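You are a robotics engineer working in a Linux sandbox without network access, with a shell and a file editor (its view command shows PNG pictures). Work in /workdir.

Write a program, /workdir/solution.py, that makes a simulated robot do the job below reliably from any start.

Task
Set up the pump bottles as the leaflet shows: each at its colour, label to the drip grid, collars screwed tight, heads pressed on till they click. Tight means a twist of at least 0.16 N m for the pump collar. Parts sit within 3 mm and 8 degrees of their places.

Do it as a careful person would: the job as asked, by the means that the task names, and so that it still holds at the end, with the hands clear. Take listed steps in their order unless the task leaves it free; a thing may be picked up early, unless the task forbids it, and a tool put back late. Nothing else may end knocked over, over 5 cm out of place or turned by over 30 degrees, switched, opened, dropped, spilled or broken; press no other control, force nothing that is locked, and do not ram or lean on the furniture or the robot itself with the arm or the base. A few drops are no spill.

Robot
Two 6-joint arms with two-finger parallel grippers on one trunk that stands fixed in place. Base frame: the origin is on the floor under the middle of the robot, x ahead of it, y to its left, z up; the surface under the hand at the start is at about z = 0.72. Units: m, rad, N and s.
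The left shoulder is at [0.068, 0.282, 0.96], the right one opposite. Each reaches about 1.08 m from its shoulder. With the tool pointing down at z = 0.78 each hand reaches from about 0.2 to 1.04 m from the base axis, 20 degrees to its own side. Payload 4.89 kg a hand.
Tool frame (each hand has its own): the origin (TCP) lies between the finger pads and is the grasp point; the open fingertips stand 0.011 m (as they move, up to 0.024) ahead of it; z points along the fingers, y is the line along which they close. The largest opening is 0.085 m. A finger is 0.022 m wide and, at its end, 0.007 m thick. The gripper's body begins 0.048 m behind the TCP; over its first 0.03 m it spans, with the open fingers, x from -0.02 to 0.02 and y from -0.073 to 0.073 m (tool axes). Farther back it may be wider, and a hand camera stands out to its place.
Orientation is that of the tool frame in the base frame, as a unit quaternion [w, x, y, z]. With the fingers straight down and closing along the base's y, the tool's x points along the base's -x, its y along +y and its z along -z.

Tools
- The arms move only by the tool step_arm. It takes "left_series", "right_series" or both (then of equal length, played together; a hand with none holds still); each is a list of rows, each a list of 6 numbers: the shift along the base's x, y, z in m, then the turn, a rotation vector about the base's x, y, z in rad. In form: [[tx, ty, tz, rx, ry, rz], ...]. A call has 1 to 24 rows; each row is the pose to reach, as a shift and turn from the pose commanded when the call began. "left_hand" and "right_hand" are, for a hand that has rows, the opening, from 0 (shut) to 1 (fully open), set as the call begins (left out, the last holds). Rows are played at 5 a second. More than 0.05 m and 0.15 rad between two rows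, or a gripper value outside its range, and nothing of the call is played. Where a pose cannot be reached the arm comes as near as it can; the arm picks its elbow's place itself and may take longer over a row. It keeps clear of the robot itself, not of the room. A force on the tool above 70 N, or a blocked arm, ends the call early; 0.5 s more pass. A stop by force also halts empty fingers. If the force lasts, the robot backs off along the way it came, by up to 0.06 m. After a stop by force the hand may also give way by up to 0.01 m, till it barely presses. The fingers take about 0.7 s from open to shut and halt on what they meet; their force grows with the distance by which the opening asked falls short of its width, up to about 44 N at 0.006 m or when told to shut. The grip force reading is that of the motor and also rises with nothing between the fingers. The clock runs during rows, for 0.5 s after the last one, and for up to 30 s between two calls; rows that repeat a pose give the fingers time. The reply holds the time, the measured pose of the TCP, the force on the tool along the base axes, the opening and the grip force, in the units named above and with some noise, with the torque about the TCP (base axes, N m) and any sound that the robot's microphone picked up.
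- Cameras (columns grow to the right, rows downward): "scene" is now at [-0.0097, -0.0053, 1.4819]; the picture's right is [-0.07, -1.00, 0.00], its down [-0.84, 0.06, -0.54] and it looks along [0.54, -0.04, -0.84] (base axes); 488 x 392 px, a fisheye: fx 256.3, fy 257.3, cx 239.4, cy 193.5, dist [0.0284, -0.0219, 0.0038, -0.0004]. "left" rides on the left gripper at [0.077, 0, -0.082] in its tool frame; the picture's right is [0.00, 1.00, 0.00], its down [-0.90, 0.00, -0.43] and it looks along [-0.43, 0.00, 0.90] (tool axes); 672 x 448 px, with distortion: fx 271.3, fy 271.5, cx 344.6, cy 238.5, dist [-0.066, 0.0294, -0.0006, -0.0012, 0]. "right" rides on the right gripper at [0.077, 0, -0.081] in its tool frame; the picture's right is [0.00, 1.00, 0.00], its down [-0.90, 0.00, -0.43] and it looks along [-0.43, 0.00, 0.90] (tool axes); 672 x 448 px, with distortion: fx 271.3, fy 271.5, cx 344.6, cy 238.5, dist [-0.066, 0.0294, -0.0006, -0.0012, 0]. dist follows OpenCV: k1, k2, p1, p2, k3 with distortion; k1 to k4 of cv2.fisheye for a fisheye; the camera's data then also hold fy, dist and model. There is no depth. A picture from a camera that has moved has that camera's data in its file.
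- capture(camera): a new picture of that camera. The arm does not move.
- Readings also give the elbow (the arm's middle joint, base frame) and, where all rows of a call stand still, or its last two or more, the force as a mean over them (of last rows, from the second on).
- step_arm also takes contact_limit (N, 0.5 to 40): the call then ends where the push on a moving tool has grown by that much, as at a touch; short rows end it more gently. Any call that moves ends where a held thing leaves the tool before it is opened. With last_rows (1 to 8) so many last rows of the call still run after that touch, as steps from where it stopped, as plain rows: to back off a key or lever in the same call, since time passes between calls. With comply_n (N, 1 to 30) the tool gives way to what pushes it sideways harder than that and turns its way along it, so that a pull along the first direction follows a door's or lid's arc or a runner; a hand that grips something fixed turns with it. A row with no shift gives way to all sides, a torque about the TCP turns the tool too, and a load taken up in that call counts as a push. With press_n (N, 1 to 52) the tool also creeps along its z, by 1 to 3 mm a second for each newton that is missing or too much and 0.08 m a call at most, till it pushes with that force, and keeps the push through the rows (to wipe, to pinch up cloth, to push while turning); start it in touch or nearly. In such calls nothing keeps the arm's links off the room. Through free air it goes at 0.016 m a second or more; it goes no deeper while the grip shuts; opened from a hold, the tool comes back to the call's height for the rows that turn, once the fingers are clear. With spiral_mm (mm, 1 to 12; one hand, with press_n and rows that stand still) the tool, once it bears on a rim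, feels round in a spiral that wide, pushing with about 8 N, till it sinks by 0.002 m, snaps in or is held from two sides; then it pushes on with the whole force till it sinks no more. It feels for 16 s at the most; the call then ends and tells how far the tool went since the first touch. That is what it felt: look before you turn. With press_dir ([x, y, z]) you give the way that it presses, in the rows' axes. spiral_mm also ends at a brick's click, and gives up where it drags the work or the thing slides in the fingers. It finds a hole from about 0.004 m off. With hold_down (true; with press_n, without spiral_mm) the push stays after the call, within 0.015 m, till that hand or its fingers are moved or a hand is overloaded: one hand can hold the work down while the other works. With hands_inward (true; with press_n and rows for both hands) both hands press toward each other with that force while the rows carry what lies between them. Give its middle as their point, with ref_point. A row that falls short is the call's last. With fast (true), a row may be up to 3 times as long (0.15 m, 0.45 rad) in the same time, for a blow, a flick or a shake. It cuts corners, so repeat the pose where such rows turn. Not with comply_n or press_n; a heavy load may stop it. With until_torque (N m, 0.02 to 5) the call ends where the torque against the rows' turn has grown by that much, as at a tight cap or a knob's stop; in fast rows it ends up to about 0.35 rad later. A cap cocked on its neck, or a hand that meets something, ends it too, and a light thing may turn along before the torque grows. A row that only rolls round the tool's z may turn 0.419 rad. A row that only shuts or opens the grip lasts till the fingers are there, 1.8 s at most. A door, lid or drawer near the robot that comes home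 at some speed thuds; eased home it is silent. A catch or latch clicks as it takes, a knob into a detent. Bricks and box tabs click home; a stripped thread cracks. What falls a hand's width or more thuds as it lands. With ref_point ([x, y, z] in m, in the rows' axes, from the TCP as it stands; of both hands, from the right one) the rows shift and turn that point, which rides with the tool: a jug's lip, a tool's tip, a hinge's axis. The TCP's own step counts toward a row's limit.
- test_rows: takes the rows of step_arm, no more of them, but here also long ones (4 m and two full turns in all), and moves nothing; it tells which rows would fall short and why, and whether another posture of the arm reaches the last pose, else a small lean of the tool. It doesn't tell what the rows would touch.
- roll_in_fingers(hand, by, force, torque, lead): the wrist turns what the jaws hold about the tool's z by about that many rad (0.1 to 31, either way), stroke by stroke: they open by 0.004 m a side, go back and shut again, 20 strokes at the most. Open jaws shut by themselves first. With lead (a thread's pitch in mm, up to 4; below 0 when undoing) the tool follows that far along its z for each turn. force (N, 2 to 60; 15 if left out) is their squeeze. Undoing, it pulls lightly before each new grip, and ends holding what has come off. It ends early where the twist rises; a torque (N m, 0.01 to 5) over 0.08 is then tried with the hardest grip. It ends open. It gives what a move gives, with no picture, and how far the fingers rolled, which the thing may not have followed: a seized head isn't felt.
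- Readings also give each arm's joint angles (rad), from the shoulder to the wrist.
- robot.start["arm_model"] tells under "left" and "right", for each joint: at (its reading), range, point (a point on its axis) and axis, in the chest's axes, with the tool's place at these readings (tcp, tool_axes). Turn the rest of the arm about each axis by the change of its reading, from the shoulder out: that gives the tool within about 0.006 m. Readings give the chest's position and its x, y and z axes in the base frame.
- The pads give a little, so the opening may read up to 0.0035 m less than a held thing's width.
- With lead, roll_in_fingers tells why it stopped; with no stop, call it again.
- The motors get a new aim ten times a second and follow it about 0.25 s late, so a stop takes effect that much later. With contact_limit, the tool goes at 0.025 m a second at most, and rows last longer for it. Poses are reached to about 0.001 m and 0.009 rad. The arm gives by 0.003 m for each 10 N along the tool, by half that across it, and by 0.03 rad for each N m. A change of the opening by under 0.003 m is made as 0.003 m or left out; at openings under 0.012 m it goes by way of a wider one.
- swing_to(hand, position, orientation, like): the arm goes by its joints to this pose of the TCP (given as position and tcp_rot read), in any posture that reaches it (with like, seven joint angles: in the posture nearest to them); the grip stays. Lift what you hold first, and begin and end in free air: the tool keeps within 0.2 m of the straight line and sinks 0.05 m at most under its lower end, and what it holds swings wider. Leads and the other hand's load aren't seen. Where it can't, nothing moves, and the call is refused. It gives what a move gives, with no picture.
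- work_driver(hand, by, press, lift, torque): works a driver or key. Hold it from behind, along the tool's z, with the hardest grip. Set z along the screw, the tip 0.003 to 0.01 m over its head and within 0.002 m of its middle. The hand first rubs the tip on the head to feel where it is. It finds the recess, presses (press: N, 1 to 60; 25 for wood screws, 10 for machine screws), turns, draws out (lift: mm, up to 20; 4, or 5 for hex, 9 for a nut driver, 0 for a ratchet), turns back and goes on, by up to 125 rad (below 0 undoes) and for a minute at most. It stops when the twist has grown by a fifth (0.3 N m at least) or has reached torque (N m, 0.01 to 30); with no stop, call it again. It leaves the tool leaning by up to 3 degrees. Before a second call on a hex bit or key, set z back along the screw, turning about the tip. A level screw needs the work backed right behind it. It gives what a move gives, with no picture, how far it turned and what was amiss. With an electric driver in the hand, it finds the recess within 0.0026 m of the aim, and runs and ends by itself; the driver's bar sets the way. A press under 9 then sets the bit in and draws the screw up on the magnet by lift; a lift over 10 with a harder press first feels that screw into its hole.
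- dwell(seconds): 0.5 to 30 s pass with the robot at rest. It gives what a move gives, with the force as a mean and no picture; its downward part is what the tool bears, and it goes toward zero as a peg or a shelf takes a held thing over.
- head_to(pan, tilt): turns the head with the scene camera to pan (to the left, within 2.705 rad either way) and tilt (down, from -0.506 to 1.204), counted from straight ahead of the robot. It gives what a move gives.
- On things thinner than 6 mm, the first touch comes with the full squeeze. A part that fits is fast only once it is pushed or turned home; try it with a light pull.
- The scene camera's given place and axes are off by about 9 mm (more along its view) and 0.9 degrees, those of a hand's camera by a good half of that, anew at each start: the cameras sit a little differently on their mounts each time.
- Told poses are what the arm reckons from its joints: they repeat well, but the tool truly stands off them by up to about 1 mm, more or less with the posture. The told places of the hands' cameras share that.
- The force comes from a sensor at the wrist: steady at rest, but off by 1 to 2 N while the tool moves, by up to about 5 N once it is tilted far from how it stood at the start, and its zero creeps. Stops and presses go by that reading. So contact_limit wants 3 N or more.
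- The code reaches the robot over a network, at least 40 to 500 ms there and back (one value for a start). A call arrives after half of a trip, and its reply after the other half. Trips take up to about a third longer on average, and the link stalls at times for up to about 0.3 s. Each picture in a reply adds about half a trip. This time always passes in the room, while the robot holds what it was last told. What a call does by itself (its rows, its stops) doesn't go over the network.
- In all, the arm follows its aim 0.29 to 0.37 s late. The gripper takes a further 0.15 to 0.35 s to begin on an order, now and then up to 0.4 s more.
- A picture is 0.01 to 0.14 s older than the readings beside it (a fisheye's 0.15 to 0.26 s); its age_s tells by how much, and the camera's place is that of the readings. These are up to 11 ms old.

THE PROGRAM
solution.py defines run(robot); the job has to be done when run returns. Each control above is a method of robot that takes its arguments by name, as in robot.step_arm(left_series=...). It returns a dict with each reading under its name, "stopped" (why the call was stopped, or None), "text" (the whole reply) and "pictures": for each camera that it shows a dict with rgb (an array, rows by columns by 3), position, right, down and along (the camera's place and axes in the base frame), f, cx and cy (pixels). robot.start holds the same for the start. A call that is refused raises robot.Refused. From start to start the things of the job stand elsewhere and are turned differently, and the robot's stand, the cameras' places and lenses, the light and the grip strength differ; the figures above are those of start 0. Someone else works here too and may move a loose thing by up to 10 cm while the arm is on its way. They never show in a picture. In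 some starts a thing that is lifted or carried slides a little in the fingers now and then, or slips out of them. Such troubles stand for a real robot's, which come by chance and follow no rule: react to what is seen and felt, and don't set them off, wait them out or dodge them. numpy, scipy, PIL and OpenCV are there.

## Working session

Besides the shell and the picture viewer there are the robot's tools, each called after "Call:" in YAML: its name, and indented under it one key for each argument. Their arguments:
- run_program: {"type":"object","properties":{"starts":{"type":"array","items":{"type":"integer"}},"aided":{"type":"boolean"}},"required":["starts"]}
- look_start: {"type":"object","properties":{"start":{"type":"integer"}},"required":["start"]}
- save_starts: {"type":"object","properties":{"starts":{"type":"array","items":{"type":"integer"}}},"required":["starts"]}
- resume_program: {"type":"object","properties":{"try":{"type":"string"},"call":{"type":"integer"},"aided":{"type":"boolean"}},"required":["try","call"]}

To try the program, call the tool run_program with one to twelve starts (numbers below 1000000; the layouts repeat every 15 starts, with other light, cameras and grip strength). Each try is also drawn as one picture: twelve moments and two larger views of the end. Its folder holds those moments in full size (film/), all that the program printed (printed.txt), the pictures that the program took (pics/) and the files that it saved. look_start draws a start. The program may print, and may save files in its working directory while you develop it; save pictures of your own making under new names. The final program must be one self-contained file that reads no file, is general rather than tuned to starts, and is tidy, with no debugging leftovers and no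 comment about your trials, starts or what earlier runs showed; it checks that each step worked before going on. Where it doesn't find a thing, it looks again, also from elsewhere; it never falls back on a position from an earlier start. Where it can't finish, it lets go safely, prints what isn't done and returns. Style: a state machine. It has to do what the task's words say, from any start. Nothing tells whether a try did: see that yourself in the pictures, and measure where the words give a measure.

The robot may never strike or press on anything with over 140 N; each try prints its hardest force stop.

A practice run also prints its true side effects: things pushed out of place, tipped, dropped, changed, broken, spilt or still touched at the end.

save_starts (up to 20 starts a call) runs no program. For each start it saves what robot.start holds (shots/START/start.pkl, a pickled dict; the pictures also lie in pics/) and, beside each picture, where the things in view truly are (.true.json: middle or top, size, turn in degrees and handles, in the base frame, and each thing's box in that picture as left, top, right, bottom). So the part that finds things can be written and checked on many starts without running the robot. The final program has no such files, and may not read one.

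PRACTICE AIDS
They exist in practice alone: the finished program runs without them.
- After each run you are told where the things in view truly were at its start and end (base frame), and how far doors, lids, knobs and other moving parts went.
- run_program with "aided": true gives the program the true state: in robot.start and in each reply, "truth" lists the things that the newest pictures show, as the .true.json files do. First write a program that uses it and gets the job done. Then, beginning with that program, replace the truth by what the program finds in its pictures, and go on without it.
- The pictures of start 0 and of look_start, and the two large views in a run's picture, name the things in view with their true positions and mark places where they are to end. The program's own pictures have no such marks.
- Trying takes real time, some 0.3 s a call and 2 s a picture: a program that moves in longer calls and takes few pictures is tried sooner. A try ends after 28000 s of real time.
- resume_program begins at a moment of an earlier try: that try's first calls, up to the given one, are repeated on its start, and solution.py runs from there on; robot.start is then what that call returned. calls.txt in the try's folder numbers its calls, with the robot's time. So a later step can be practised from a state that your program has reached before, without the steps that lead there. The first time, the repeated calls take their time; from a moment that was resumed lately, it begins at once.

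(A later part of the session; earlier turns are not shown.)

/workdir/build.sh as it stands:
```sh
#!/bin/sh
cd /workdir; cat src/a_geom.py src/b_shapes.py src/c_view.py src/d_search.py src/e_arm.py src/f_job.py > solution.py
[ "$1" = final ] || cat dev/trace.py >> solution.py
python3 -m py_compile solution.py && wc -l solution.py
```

```bash
cd /workdir && for s in 0 2 7; do echo == $s; sed -n '/^CHOOSE 1/,$p' runs/067_start$s/trace.txt | grep -v ' look$' | grep -E '^[A-Z]|plan|layby|tumbled|find GRID|load|exam|thud' | cut -c1-190; done; echo == 5;  sed -n '/^CHOOSE 1/,$p' runs/067_start5/trace.txt | grep -v ' look$' | cut -c1-190 | head -120
```

```text
== 0
CHOOSE 1 
APPROACH 1 drip grid in its frame
    layby 0.1s None
    layby 0.1s [947.9 365.6 723.5] y90.0 l0.0 heading -0 tilt 71 stretch 0.712 roll -0.78
X plan heading -129 tilt -50 stretch 0.658 roll -2.27
    find GRID 0.7s [937.1 375.1 724.8] y51.1 l0.0 n300 s0.91
GRASP 1 drip grid in its frame
CARRY 1 drip grid in its frame
SET_DOWN 1 drip grid in its frame
    layby 0.1s [947.9 365.6 723.5] y90.0 l0.0 heading -0 tilt 71 stretch 0.712 roll -0.78
    load GRID d [ 0.7 -0.   0. ] [ 0.  0. -0.] n 290 firm 0.94 best 0.94
LOOK_AROUND 1 drip grid in its frame
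    find GRID 0.9s 
    tumbled GRID 12.1s [942.5 363.9 741.4] y-94.6 l88.0 n716 s0.88
CHOOSE 2 drip grid in its frame
APPROACH 2 drip grid in its frame
    plan 0.2s [942.5 363.9 741.4] y-94.6 l88.0 heading 86 tilt 2 stretch 0.779 roll 1.41 cost 1.4 w 13.8
GRASP 2 drip grid in its frame
CARRY 2 drip grid in its frame
SET_DOWN 2 drip grid in its frame
    layby 0.2s [947.9 365.6 723.5] y90.0 l0.0 heading -90 tilt -40 stretch 0.645 roll -1.66
    load GRID d [-0.   0.4 -0. ] [ 0.   0.8 -0. ] n 64 firm 0.95 best 0.97
CHOOSE 3 drip grid in its frame
APPROACH 3 drip grid in its frame
    plan 0.1s [947.9 365.6 723.5] y90.0 l0.0 heading -90 tilt -0 stretch 0.780 roll -1.66 cost 1.7 w 36.0
    find GRID 0.9s [946.5 370.6 724.2] y89.3 l0.0 n298 s0.87
GRASP 3 drip grid in its frame
CARRY 3 drip grid in its frame
    load GRID d [-0.4  0.1  0.1] [-0.   0.3 -0.1] n 288 firm 0.80 best 0.81
SEAT 1 drip grid in its frame
    load GRID d [-0.   0.   0.1] [ 0.  -0.   0.1] n 288 firm 0.78 best 0.78
VERIFY 1 drip grid in its frame
    exam GRID d [0.  0.2 1.5] [ 0.1 -0.1 -0.1] n 270 s 0.86
== 2
CHOOSE 1 
APPROACH 1 drip grid in its frame
    layby 0.1s [968.6 356.8 724. ] y0.0 l0.0 heading 90 tilt 71 stretch 0.670 roll 1.67
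X plan heading -139 tilt -50 stretch 0.645 roll -2.49
    find GRID 0.8s [957.1 365.8 724.6] y41.0 l0.0 n300 s0.79
GRASP 1 drip grid in its frame
CARRY 1 drip grid in its frame
SET_DOWN 1 drip grid in its frame
    layby 0.1s [968.6 356.8 724. ] y0.0 l0.0 heading 90 tilt 71 stretch 0.670 roll 1.67
    load GRID d [-1.6  0.1  3.3] [ 0.  -1.5 -0.1] n 292 firm 0.41 best 0.94
LOOK_AROUND 1 drip grid in its frame
    find GRID 1.0s 
    tumbled GRID 9.9s [965.6 352.2 741.8] y3.3 l90.3 n493 s0.85
CHOOSE 2 drip grid in its frame
APPROACH 2 drip grid in its frame
    plan 0.2s [965.6 352.2 741.8] y3.3 l90.3 heading 3 tilt 0 stretch 0.799 roll -0.01 cost 0.0 w 13.8
GRASP 2 drip grid in its frame
CARRY 2 drip grid in its frame
SET_DOWN 2 drip grid in its frame
    layby 0.1s [968.6 356.8 724. ] y30.0 l0.0 heading 30 tilt -40 stretch 0.724 roll 0.35
    load GRID d [ 0.  0. -0.] [ 0.  -0.1  0. ] n 65 firm 0.83 best 0.88
CHOOSE 3 drip grid in its frame
APPROACH 3 drip grid in its frame
    plan 0.1s [968.6 356.8 724. ] y30.0 l0.0 heading 30 tilt 10 stretch 0.765 roll 0.46 cost 1.0 w 36.0
    find GRID 0.7s [968.5 357.8 724.1] y-150.7 l0.0 n300 s0.90
GRASP 3 drip grid in its frame
CARRY 3 drip grid in its frame
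    load GRID d [0.7 0.1 4.4] [ 0.   0.8 -0.2] n 287 firm 0.36 best 0.83
SEAT 1 drip grid in its frame
    load GRID d [-0.1  0.2  0.1] [ 0.1 -0.1  0.2] n 288 firm 0.81 best 0.82
VERIFY 1 drip grid in its frame
    exam GRID d [-0.1  0.1  2.6] [-0.1 -0.1  0.1] n 270 s 0.69
== 7
CHOOSE 1 
APPROACH 1 drip grid in its frame
    layby 0.1s None
    layby 0.1s [954.4 290.9 723.4] y60.0 l0.0 heading -30 tilt 71 stretch 0.636 roll -1.12
X plan heading -136 tilt -50 stretch 0.663 roll -2.33
    find GRID 0.9s [944.1 301.6 724.7] y43.9 l0.0 n300 s0.96
GRASP 1 drip grid in its frame
CARRY 1 drip grid in its frame
SET_DOWN 1 drip grid in its frame
    layby 0.1s [954.4 290.9 723.4] y60.0 l0.0 heading -30 tilt 71 stretch 0.636 roll -1.12
    load GRID d [ 0.1 -0.1  0. ] [ 0.2 -0.  -0.1] n 291 firm 0.76 best 0.81
LOOK_AROUND 1 drip grid in its frame
    find GRID 1.1s 
    tumbled GRID 11.9s [945.1 286.9 741.9] y-123.1 l88.9 n691 s0.80
CHOOSE 2 drip grid in its frame
APPROACH 2 drip grid in its frame
    plan 0.2s [945.1 286.9 741.9] y-123.1 l88.9 heading 56 tilt -1 stretch 0.786 roll 0.98 cost 1.0 w 13.8
GRASP 2 drip grid in its frame
CARRY 2 drip grid in its frame
SET_DOWN 2 drip grid in its frame
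    layby 0.2s [954.4 290.9 723.4] y60.0 l0.0 heading -120 tilt 40 stretch 0.666 roll -2.09
    load GRID d [ 0.   0.7 -0. ] [ 0.  -0.5 -0. ] n 59 firm 0.95 best 0.95
CHOOSE 3 drip grid in its frame
APPROACH 3 drip grid in its frame
    plan 0.1s [954.4 290.9 723.4] y60.0 l0.0 heading 60 tilt -0 stretch 0.794 roll 1.04 cost 1.8 w 36.0
    find GRID 0.9s [951.  287.5 724.3] y60.0 l0.0 n298 s0.98
GRASP 3 drip grid in its frame
CARRY 3 drip grid in its frame
    load GRID d [ 0.4  0.3 -0.1] [0.  0.1 0.2] n 288 firm 0.86 best 0.87
SEAT 1 drip grid in its frame
    load GRID d [-0. -0. -0.] [ 0.  0. -0.] n 288 firm 0.88 best 0.88
VERIFY 1 drip grid in its frame
    exam GRID d [0.1 0.2 1.2] [-0.1 -0.  -0.3] n 270 s 0.94
== 5
CHOOSE 1 
APPROACH 1 drip grid in its frame
X plan None
LOOK_AROUND 1 drip grid in its frame
  #22 t77 r14 o=85  [903.1 342.1 935.3] j-1.75 F [0.1, -0.8, 0.0] Tz 0.00 o85.1 
  #24 t82 r19 o=85  [831.7 329.8 922.5] j-0.00 F [0.5, -1.1, 0.7] Tz -0.01 o85.1 
  #26 t87 r19 o=85  [903.8 327.3 935.3] j1.75 F [-0.3, -0.3, -0.2] Tz 0.00 o85.1 
    fit STAND+0 d [ 0.2 -0.2 -0.1] [0. 0. 0.] n 135 s 0.91
    find STAND+0 0.2s [703.8 101.7 719.5] y-143.2 l0.0 n135 s0.93
    find GRID 3.5s [902.  334.5 724. ] y76.0 l0.0 n898 s0.96
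CHOOSE 2 drip grid in its frame
APPROACH 2 drip grid in its frame
X plan None
SWEEP 1 drip grid in its frame
    sweep 0.5s [902.  334.5 724. ] y76.0 l0.0 heading -0 tilt 15 stretch 0.709 roll -0.06 shift [-35.   0.   0.]
  #28 t97 r19 o=0  [916.  335.7 894.9] j-0.06 F [-0.4, -0.6, 0.8] Tz -0.03 o0.0 
  #29 t102 r16  conta=5 [930.5 335.1 784.7] j-0.05 F [0.2, -0.9, 0.6] Tz -0.02 o0.0 
  #30 t106 r13  conta=4 [934.1 335.  754.1] j-0.05 F [-0.6, -1.2, 0.2] Tz 0.01 o0.0 
  #31 t109 r11  conta=6 [899.4 335.4 754.6] j-0.06 F [0.4, -1.2, 0.5] Tz -0.02 o0.0 
  #32 t110 r1   [903.2 335.1 753.8] j-0.06 F [-0.7, -0.5, 0.6] Tz -0.02 o0.0 
  #33 t112 r7   [898.1 335.5 794.3] j-0.06 F [-0.3, -0.5, -0.4] Tz -0.04 o0.0 
LOOK_AROUND 2 drip grid in its frame
  #34 t116 r18 o=85  [864.1 341.4 935.8] j-1.31 F [-0.1, -0.6, -0.3] Tz -0.01 o84.8 
  #36 t121 r19 o=85  [805.  300.2 922.1] j0.51 F [0.7, -0.6, 0.4] Tz -0.02 o84.8 
  #38 t126 r19 o=85  [872.2 328.8 935.7] j2.19 F [-0.8, -0.6, 0.2] Tz -0.01 o84.8 
    fit STAND+0 d [-0.3 -0.1 -0. ] [ 0.  0. -0.] n 66 s 1.00
    find STAND+0 0.1s [703.5 101.6 719.4] y-143.2 l0.0 n67 s1.00
    find GRID 4.2s [874.2 338.2 723.8] y76.0 l0.0 n900 s0.93
CHOOSE 3 drip grid in its frame
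APPROACH 3 drip grid in its frame
X plan None
SWEEP 2 drip grid in its frame
    sweep 0.5s [874.2 338.2 723.8] y76.0 l0.0 heading 15 tilt -0 stretch 0.669 roll 0.21 shift [34.  9.  0.]
  #40 t137 r20 o=0  [834.2 326.1 892.5] j0.21 F [-0.2, -0.6, 0.7] Tz 0.00 o0.0 
  #41 t143 r16  conta=5 [833.4 326.  782. ] j0.21 F [-0.3, -0.6, 0.4] Tz 0.00 o0.0 
  #42 t146 r13  conta=4 [834.1 325.8 752.3] j0.21 F [0.2, -0.8, 0.8] Tz 0.00 o0.0 
  #43 t149 r11  conta=6 [867.2 334.6 751.9] j0.20 F [-0.5, -0.6, 0.4] Tz -0.01 o0.0 
  #44 t150 r1   [863.8 334.  752.1] j0.20 F [0.4, -0.8, 0.8] Tz -0.01 o0.0 
  #45 t152 r7   [863.3 334.  792. ] j0.20 F [0.2, -0.4, 0.1] Tz -0.02 o0.0 
LOOK_AROUND 3 drip grid in its frame
  #46 t158 r24 o=85  [910.3 353.6 935.6] j-2.18 F [0.0, -0.6, 0.3] Tz -0.01 o85.1 
  #47 t159 r2 o=85  [910.3 353.7 935.6] j-2.18 F [-0.2, -1.0, 0.2] Tz -0.01 o85.1 
  #49 t164 r19 o=85  [842.3 371.7 922.1] j-0.51 F [-0.8, -1.2, 0.5] Tz 0.03 o85.1 
  #51 t168 r19 o=85  [906.2 340.2 935. ] j1.32 F [-0.2, -0.5, 0.3] Tz -0.01 o85.1 
    fit STAND+0 d [ 0.1  0.3 -0. ] [ 0.  0. -0.] n 14 s 0.93
    find STAND+0 0.0s 
    find GRID 4.0s [899.6 336.5 724.1] y77.6 l0.0 n903 s0.92
CHOOSE 4 drip grid in its frame
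APPROACH 4 drip grid in its frame
X plan None
SWEEP 3 drip grid in its frame
    sweep 0.3s [899.6 336.5 724.1] y77.6 l0.0 heading 15 tilt -0 stretch 0.772 roll 0.19 shift [-34.  -9.   0.]
  #53 t178 r14 o=0  [939.2 348.7 892.2] j0.19 F [-0.3, -0.3, 0.5] Tz 0.02 o0.0 
  #54 t183 r16  conta=5 [939.  349.1 782.2] j0.19 F [0.2, -0.6, 0.5] Tz 0.01 o0.0 
  #55 t187 r13  conta=4 [939.4 349.1 751.9] j0.19 F [0.2, -0.7, 0.2] Tz 0.00 o0.0 
  #56 t190 r11  conta=6 [905.1 339.6 751.8] j0.20 F [0.5, -0.5, 0.3] Tz -0.01 o0.0 
  #57 t191 r1   [909.2 340.5 752.2] j0.20 F [-0.8, -0.4, 0.0] Tz 0.01 o0.0 
  #58 t193 r7   [908.8 340.3 791.7] j0.20 F [-0.3, -0.7, 0.0] Tz -0.01 o0.0 
LOOK_AROUND 4 drip grid in its frame
  #59 t198 r22 o=85  [866.1 334.3 935.7] j-1.75 F [0.0, -0.7, -0.1] Tz -0.01 o85.1 
  #61 t203 r19 o=85  [795.3 323.2 921.7] j-0.01 F [0.4, -1.0, 0.5] Tz -0.02 o85.1 
  #63 t208 r19 o=85  [868.  319.7 935.2] j1.75 F [-0.1, -0.7, -0.1] Tz 0.01 o85.1 
    fit STAND+0 d [ 0.   0.3 -0.1] [ 0.   0.  -0.1] n 222 s 0.99
    find GRID 3.8s [873.7 337.2 723.5] y76.5 l0.0 n897 s0.91
CHOOSE 5 drip grid in its frame
APPROACH 5 drip grid in its frame
X plan None
SWEEP 4 drip grid in its frame
    sweep 0.2s [873.7 337.2 723.5] y76.5 l0.0 heading 15 tilt -0 stretch 0.669 roll 0.21 shift [34.  9.  0.]
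  #65 t217 r19 o=0  [833.1 324.4 892.8] j0.22 F [0.0, -0.9, 0.6] Tz 0.01 o0.0 
  #66 t223 r16  conta=5 [833.4 325.  782.7] j0.22 F [-0.4, -0.9, 0.0] Tz 0.01 o0.0 
  #67 t226 r13  conta=4 [833.5 325.  752.6] j0.22 F [-0.3, -0.7, 0.4] Tz 0.01 o0.0 
  #68 t229 r11  conta=6 [867.1 334.3 752.4] j0.21 F [-0.7, -1.1, -0.2] Tz -0.01 o0.0 
  #69 t230 r1   [863.6 333.3 752.5] j0.21 F [0.5, -0.5, 0.0] Tz 0.02 o0.0 
  #70 t233 r7   [863.5 333.3 792.3] j0.21 F [-0.1, -0.7, -0.5] Tz 0.01 o0.0 
LOOK_AROUND 5 drip grid in its frame
  #71 t237 r18 o=85  [904.  353.7 935.8] j-1.32 F [0.1, -0.6, 0.1] Tz -0.02 o85.1 
  #73 t242 r19 o=85  [846.1 311.4 922. ] j0.50 F [0.5, -0.5, 0.8] Tz -0.04 o85.1 
  #75 t247 r19 o=85  [912.6 340.2 935.3] j2.19 F [0.0, -0.5, 0.2] Tz -0.01 o85.1 
    fit STAND+0 d [0. 0. 0.] [0. 0. 0.] n 0 s 0.00
    find STAND+0 0.0s 
    find GRID 5.9s [898.9 335.3 724. ] y77.8 l0.0 n900 s0.94
CHOOSE 6 drip grid in its frame
APPROACH 6 drip grid in its frame
X plan None
SWEEP 5 drip grid in its frame
    sweep 0.3s [898.9 335.3 724. ] y77.8 l0.0 heading 15 tilt -0 stretch 0.772 roll 0.19 shift [-34.  -9.   0.]
  #77 t259 r20 o=0  [938.2 347.8 893.1] j0.19 F [-0.5, -0.3, 0.4] Tz 0.01 o0.0 
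  #78 t265 r16  conta=5 [938.2 347.9 782. ] j0.19 F [-0.1, -0.6, 0.3] Tz 0.00 o0.0 
  #79 t268 r13  conta=4 [938.5 348.2 752.6] j0.19 F [-0.1, -0.4, 0.9] Tz 0.00 o0.0 
  #80 t271 r11  conta=6 [904.4 338.2 752.2] j0.20 F [0.4, -0.3, 0.6] Tz -0.01 o0.0 
  #81 t272 r1   [908.5 339.4 752.6] j0.19 F [0.1, -0.4, -0.1] Tz 0.00 o0.0 
  #82 t274 r7   [908.7 339.  792.2] j0.19 F [0.1, -0.4, -0.5] Tz -0.01 o0.0 
LOOK_AROUND 6 drip grid in its frame
  #83 t280 r24 o=85  [869.4 332.  935.7] j-2.19 F [-0.1, -0.6, -0.3] Tz 0.00 o85.1 
  #84 t281 r2 o=85  [869.4 332.  935.7] j-2.19 F [0.0, -0.5, -0.3] Tz 0.00 o85.1 
  #86 t286 r19 o=85  [799.3 352.1 921.7] j-0.51 F [-1.0, -1.1, 0.3] Tz 0.02 o85.1 
  #88 t291 r19 o=85  [862.8 319.5 935.8] j1.32 F [-0.2, -0.6, 0.1] Tz -0.01 o85.1 
    fit STAND+0 d [ 0.1 -0.3 -0. ] [0.  0.  0.2] n 56 s 0.88
    find STAND+0 0.0s [703.7 101.5 719.3] y-143.0 l0.0 n56 s0.88
    find GRID 3.9s [873.  335.7 723.7] y77.3 l0.0 n904 s0.93
CHOOSE 7 drip grid in its frame
APPROACH 7 drip grid in its frame
X plan None
SWEEP 6 drip grid in its frame
    sweep 0.2s [873.  335.7 723.7] y77.3 l0.0 heading 15 tilt -0 stretch 0.669 roll 0.21 shift [34.  9.  0.]
  #90 t300 r14 o=0  [833.2 322.5 893. ] j0.22 F [0.2, -0.4, 0.4] Tz 0.02 o0.0 
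  #91 t306 r16  conta=5 [833.3 322.4 782.3] j0.22 F [-0.2, -0.1, 0.5] Tz 0.01 o0.0 
  #92 t309 r13  conta=4 [833.8 322.4 752.4] j0.22 F [-0.6, -0.3, 0.4] Tz 0.00 o0.0 
  #93 t312 r11  conta=6 [866.7 331.3 751.9] j0.21 F [-0.7, -0.7, 0.0] Tz 0.01 o0.0 
  #94 t313 r1   [863.6 330.5 752.2] j0.21 F [-0.2, -0.6, 0.0] Tz -0.01 o0.0 
  #95 t315 r7   [863.1 330.4 792.3] j0.21 F [-0.4, -0.4, -0.5] Tz -0.01 o0.0 
LOOK_AROUND 7 drip grid in its frame
  #96 t320 r22 o=85  [907. 352. 936.] j-1.75 F [-0.5, -0.9, 0.1] Tz -0.01 o85.1 
  #98 t325 r19 o=85  [836.6 339.  922.4] j0.00 F [-0.1, -0.3, 0.4] Tz -0.06 o85.1 
  #100 t330 r19 o=85  [909.  337.1 935.6] j1.75 F [-0.6, -0.4, 0.2] Tz 0.00 o85.1 
    fit STAND+0 d [-0.1  0.2 -0.1] [ 0.   0.  -0.1] n 107 s 0.94
    find STAND+0 0.1s [703.6 101.5 719.1] y-143.1 l0.0 n107 s0.95
    find GRID 4.4s [899.  334.1 723.8] y78.2 l0.0 n905 s0.93
CHOOSE 8 drip grid in its frame
```

```bash
cd /workdir && cat src/e_arm.py; ls dev; cat dev/mkres2.py
```

```text
# ----------------------------------------------------------------------------------------------
# The arms
# ----------------------------------------------------------------------------------------------

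FULL_OPENING = 0.085
SHOULDER = np.array([0.06, 0.42, 0.96])     # where the first two axes of the left arm meet
LONGEST_STRETCH = 0.803
JOINT_RADIUS = 0.065
GIVE = 0.5 * MM                             # how far the arm yields to a newton along the tool


def tool_axes(heading, tilt=0.0):
    """The tool pointing down, then leant by tilt toward a heading; its camera trails behind."""
    return turn(EZ * heading) @ turn(-EY * tilt) @ np.diag([-1.0, 1.0, -1.0])


class Posture:
    """How the left arm stands for a pose of its tool."""

    def __init__(self, tool):
        along = tool.R[:, 2]
        wrist = tool.p - along * 0.242
        x, y, _ = wrist - SHOULDER
        self.bearing = np.arctan2(y, x) + np.arcsin(min(0.134 / np.hypot(x, y), 1))
        across = turn(EZ * self.bearing) @ EY
        link = unit(np.cross(along, across))
        bend = wrist - 0.1 * link
        self.joints = np.array([tool.p - along * 0.17, wrist, bend, bend + 0.127 * across])
        self.stretch = np.linalg.norm(np.cross(bend - SHOULDER, across))    # of upper arm and forearm
        self.roll = np.arctan2(-link @ tool.R[:, 1], -link @ tool.R[:, 0])  # of the wrist's last joint
        self.possible = self.stretch < LONGEST_STRETCH and abs(self.roll) < 2.8 and abs(along @ across) < 0.9


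def reachable(tool, rise):
    """Whether the arm reaches a pose, and one that much higher."""
    return Posture(tool).possible and Posture(tool.raised(rise)).possible


def within_reach(tool):
    """The pose, drawn toward the shoulder as far as the arm's length demands."""
    for _ in range(100):
        if Posture(tool).stretch < LONGEST_STRETCH:
            break
        tool = tool.shifted(unit((SHOULDER - tool.p) * (1, 1, 0)) * 4 * MM)
    return tool


def backed(tool, height):
    """The pose that much higher on the line along which the open fingers come and go."""
    way = EZ - tool.R[:, 2]
    return tool.shifted(way * height / way[2])


class Stopped(Exception):
    """A move ended early that was not meant to."""


class Arm:
    def __init__(self, robot, side):
        self.robot, self.side = robot, side
        self.reply = robot.start
        self.pose = self.measured()
        self.mount = Pose()
        self.told_mounts = []
        self._note_camera(robot.start["pictures"][side])

    def reading(self, name):
        return np.array(self.reply[f"{self.side}_{name}"])

    def measured(self):
        w, x, y, z = self.reading("tcp_rot")
        return Pose(self.reading("position"), Rotation.from_quat([x, y, z, w]).as_matrix())

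    @property
    def opening(self):
        return float(self.reading("opening"))

    @property
    def wrist(self):
        return self.reading("joint angles")[-1]

    @property
    def push(self):
        return self.reading("ft_force")[2]

    @property
    def twist(self):
        return self.reading("ft_torque")[2]

    @property
    def heard_click(self):
        sounds = [line for line in self.reply["text"].splitlines() if "heard" in line]
        return any("snap" in line or "click" in line for line in sounds)

    def _note_camera(self, picture):
        """Average the camera's told place on the tool; it then gives the tool's pose with less noise."""
        told = told_pose(picture)
        self.told_mounts.append(self.measured().inverse() @ told)
        turns = Rotation.from_matrix([m.R for m in self.told_mounts])
        self.told_mount = Pose(np.median([m.p for m in self.told_mounts], 0), turns.mean().as_matrix())
        self.pose = told @ self.told_mount.inverse()

    def look(self):
        picture = self.robot.capture(camera=self.side)["pictures"][self.side]
        self._note_camera(picture)
        return View(picture, self.mount, [(gripper_shape(round(self.opening, 4)), self.pose)])

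    def vantage(self, point, heading, tilt, distance):
        """The tool's pose from which the camera sees a point from this far, clear of the fingers."""
        axes = tool_axes(heading, tilt)
        camera = Pose(R=axes) @ self.told_mount
        return within_reach(Pose(point - camera.at(unit(np.array([0, -0.14, 1])) * distance), axes))

    def step(self, rows, opening=None, **options):
        """One call with rows that count from the pose commanded last; tells whether they ran to their end."""
        options[f"{self.side}_series"] = np.asarray(rows, float).tolist()
        if opening is not None:
            options[f"{self.side}_hand"] = float(np.clip(opening / FULL_OPENING, 0, 1))
        self.reply = self.robot.step_arm(**options)
        self.pose = self.measured()
        if self.reply["stopped"] and not options.keys() & {"contact_limit", "until_torque", "press_n"}:
            raise Stopped(self.reply["stopped"])
        return not self.reply["stopped"]

    def rest(self, rows=3, **options):
        return self.step(np.zeros((rows, 6)), **options)

    def set_fingers(self, opening):
        self.rest(1, opening=opening)

    def move(self, *goals, stride=0.04, rest=2, **options):
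        """Go through the goals in straight lines, a stride for each row, and rest at the last."""
        poses, start = [], self.pose
        for goal in goals:
            spin = turn_of(goal.R @ start.R.T)
            n = int(max(start.distance(goal) / stride, np.linalg.norm(spin) / 0.125)) + 1
            poses += [Pose(start.p + (goal.p - start.p) * k / n, turn(spin * k / n) @ start.R) for k in range(1, n + 1)]
            start = goal
        poses += [start] * rest
        for first in range(0, len(poses), 24):
            batch = poses[first:first + 24]
            if not self.step([np.r_[p.p - self.pose.p, turn_of(p.R @ self.pose.R.T)] for p in batch], **options):
                return False
            if self.pose.distance(batch[-1]) < 1.5 * MM:
                self.pose = batch[-1]
        return True

    def travel(self, goal, height, **options):
        """Go to a pose by way of a height, turning the way that the wrist's range allows."""
        start, end = (within_reach(p.raised(max(height - p.p[2], 0))) for p in (self.pose, goal))
        first, last = Posture(start), Posture(end)
        spin = last.roll - first.roll + wrap(last.bearing - first.bearing)
        lean = turn_of(end.spun(-spin).R @ start.R.T)
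        shares = np.linspace(0, 1, int(max(abs(spin) / 0.6, np.linalg.norm(lean) / 0.3)) + 2)
        way = [Pose(start.p + (end.p - start.p) * k, turn(lean * k) @ start.R).spun(spin * k) for k in shares]
        self.move(*map(within_reach, way), goal, **options)
        if self.pose.distance(goal) > 10 * MM:
            raise Stopped("the arm fell short")

    def roll(self, angle, rise=0.0, pace=0.4, **options):
        """Turn the upright tool about its axis in one call, rising evenly."""
        n = int(np.ceil(abs(angle) / pace - 1e-6)) or 1
        shares = np.minimum(np.arange(1, min(n + 2, 24) + 1) / n, 1)
        return self.step(np.outer(shares, (0, 0, rise, 0, 0, angle)), **options)

    def ease(self, free_push):
        """Back off until the tool no longer bears on what is under it."""
        for _ in range(3):
            if self.push - free_push > 2:
                self.move(self.pose.raised(0.9 * GIVE * (self.push - free_push)))
b10.sh
base.py
crops.py
d1.py
d10.py
d11.py
d12.py
d13.py
d2.py
d20.py
d21.py
d22.py
d23.py
d24.py
d25.py
d26.py
d27.py
d28.py
d3.py
d30.py
d31.py
d32.py
d33.py
d4.py
d5.py
d6.py
d7.py
d8.py
d9.py
dims.py
dragh.py
drop0.py
drop1.py
e30.py
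e31.py
e32.py
e40.py
e41.py
e42.py
e43.py
e43h.py
e44.py
e45.py
e46.py
e47.py
e48.py
e49.py
e50.py
e51.py
e52.py
e60.py
e61.py
e62.py
edit.py
exp1.py
exp2.py
exp3.py
exp4.py
gridfit.py
gridfit2.py
gridfit3.py
gridfit4.py
gridfit5.py
kin.py
leaf005.png
leaf007.png
leaf010.png
leaf012.png
leaf014.png
lib.py
m1.png
m13.pkl
m2.png
m3.png
mkdrop.sh
mkexp.sh
mkres2.py
mkresume.py
mkx.sh
mont.py
mounts.pkl
o.png
o2.png
over.sh
pics.py
r34.py
r34b.py
r35.py
rec.py
scenes.png
seats.py
seg.sh
summ.py
t1.py
t10.py
t11.py
t12.py
t13.py
t14.py
t15.py
t16.py
t17.py
t18.py
t19.py
t2.py
t20.py
t21.py
t22.py
t23.py
t3.py
t4.py
t5.py
t6.py
t7.py
t8.py
t9.py
touch.py
trace.py
true15.pkl
true17.pkl
true19.pkl
true24.pkl
twist.py
util.py
x1.py
x2.py
x3.py
x4.py
x5.py
x6.py
x7.py
x8.py
x9.py
x_edge.py
y1.py
y2.py
z1.py
z2.py
z3.py
z4.py
z5.py
# mkres2.py RUN x y yaw NDONE LAST [holes]: resume build for an untraced run
import sys
args=sys.argv[1:]
src=open('/workdir/dev/x1.py').read().split("if __name__")[0]; exec(src)
run=args[0]; x,y,yaw=map(float,args[1:4]); n,last=int(args[4]),int(args[5]); holes=eval(args[6]) if len(args)>6 else []
V,fit=boot(run,x,y,yaw); m=V[0].mount; print(fmt(fit.pose),fit.support,m.p*1e3,turn_of(m.R)/DEG)
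os.system('/workdir/build.sh')
open('/workdir/solution.py','a').write(f'''

_park,_ch=Job.park,Job.choose
def _park2(s):
    s.arm.mount=Pose({m.p.tolist()},turn({turn_of(m.R).tolist()})); s.steps=leaflet_steps(COLOURS); s.holes=list(np.array({holes}))
    for t in s.steps[:{n}]: t.done=t.fastened=True
    s.step=s.steps[{n}]
    return State.SURVEY
Job.park=_park2
Job.choose=lambda s: State.DONE if all(t.done for t in s.steps[:{last}]) else _ch(s)
''')
```

```bash
cd /workdir && cat dev/mkdrop.sh dev/drop1.py
```

```text
#!/bin/sh
# usage: mkdrop.sh "'grid','bottle at'" share seed [only]
cd /workdir; ./build.sh; cat dev/drop1.py >> solution.py; echo "DROP,SHARE,SEED=($1,),$2,$3" >> solution.py
[ -n "$4" ] && cat >> solution.py <<EE
_steps0=leaflet_steps
def leaflet_steps(c): return _steps0(c)[:$4]
EE
python3 -m py_compile solution.py


# ---- dev: let chosen things go once somewhere on their way, as if they had slipped out
_rng=[None]; _dropped=set(); _carry0,_give0=Job.carry,Job.give_up
def _carry(s):
    if _rng[0] is None: _rng[0]=np.random.default_rng(int(abs(s.stand.p[0])*1e7)%100000+SEED)
    rng=_rng[0]
    if s.step.name in _dropped or not any(k in s.step.name for k in DROP): return _carry0(s)
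    _dropped.add(s.step.name)
    if rng.random()>SHARE: return _carry0(s)
    orig=Arm.step
    def step(a,rows,opening=None,**o):
        Arm.step=orig; rows=np.array(rows); k=int(rng.integers(0,max(len(rows)-4,1)))
        if k: orig(a,rows[:k])
        orig(a,rows[k:k+4]-(rows[k-1] if k else 0),opening=gape(s.plan.width))
        orig(a,np.zeros((1,6)),opening=0.0)
        _say('DROPPED at row',k,'of',len(rows)); raise Stopped('forced drop')
    Arm.step=step
    return _carry0(s)
def _give(s):
    _give0(s)
    if s.step is None or s.step.done: return State.DONE
    waiting=[x for x in s.steps if not x.done]; step=s.step if s.step in waiting else waiting[0]
    _say('ABANDONED',step.name); print('ABANDONED',step.name)
    s.steps=[x for x in s.steps if x is not step and not (x.place is step.place and not x.done)]
    s.visits.clear(); s.shunned.clear(); return State.SURVEY
Job.carry,Job.give_up=_carry,_give
```

```bash
cd /workdir && dev/mkdrop.sh "'drip grid'" 1 7 1
```

```text
2200 solution.py
```

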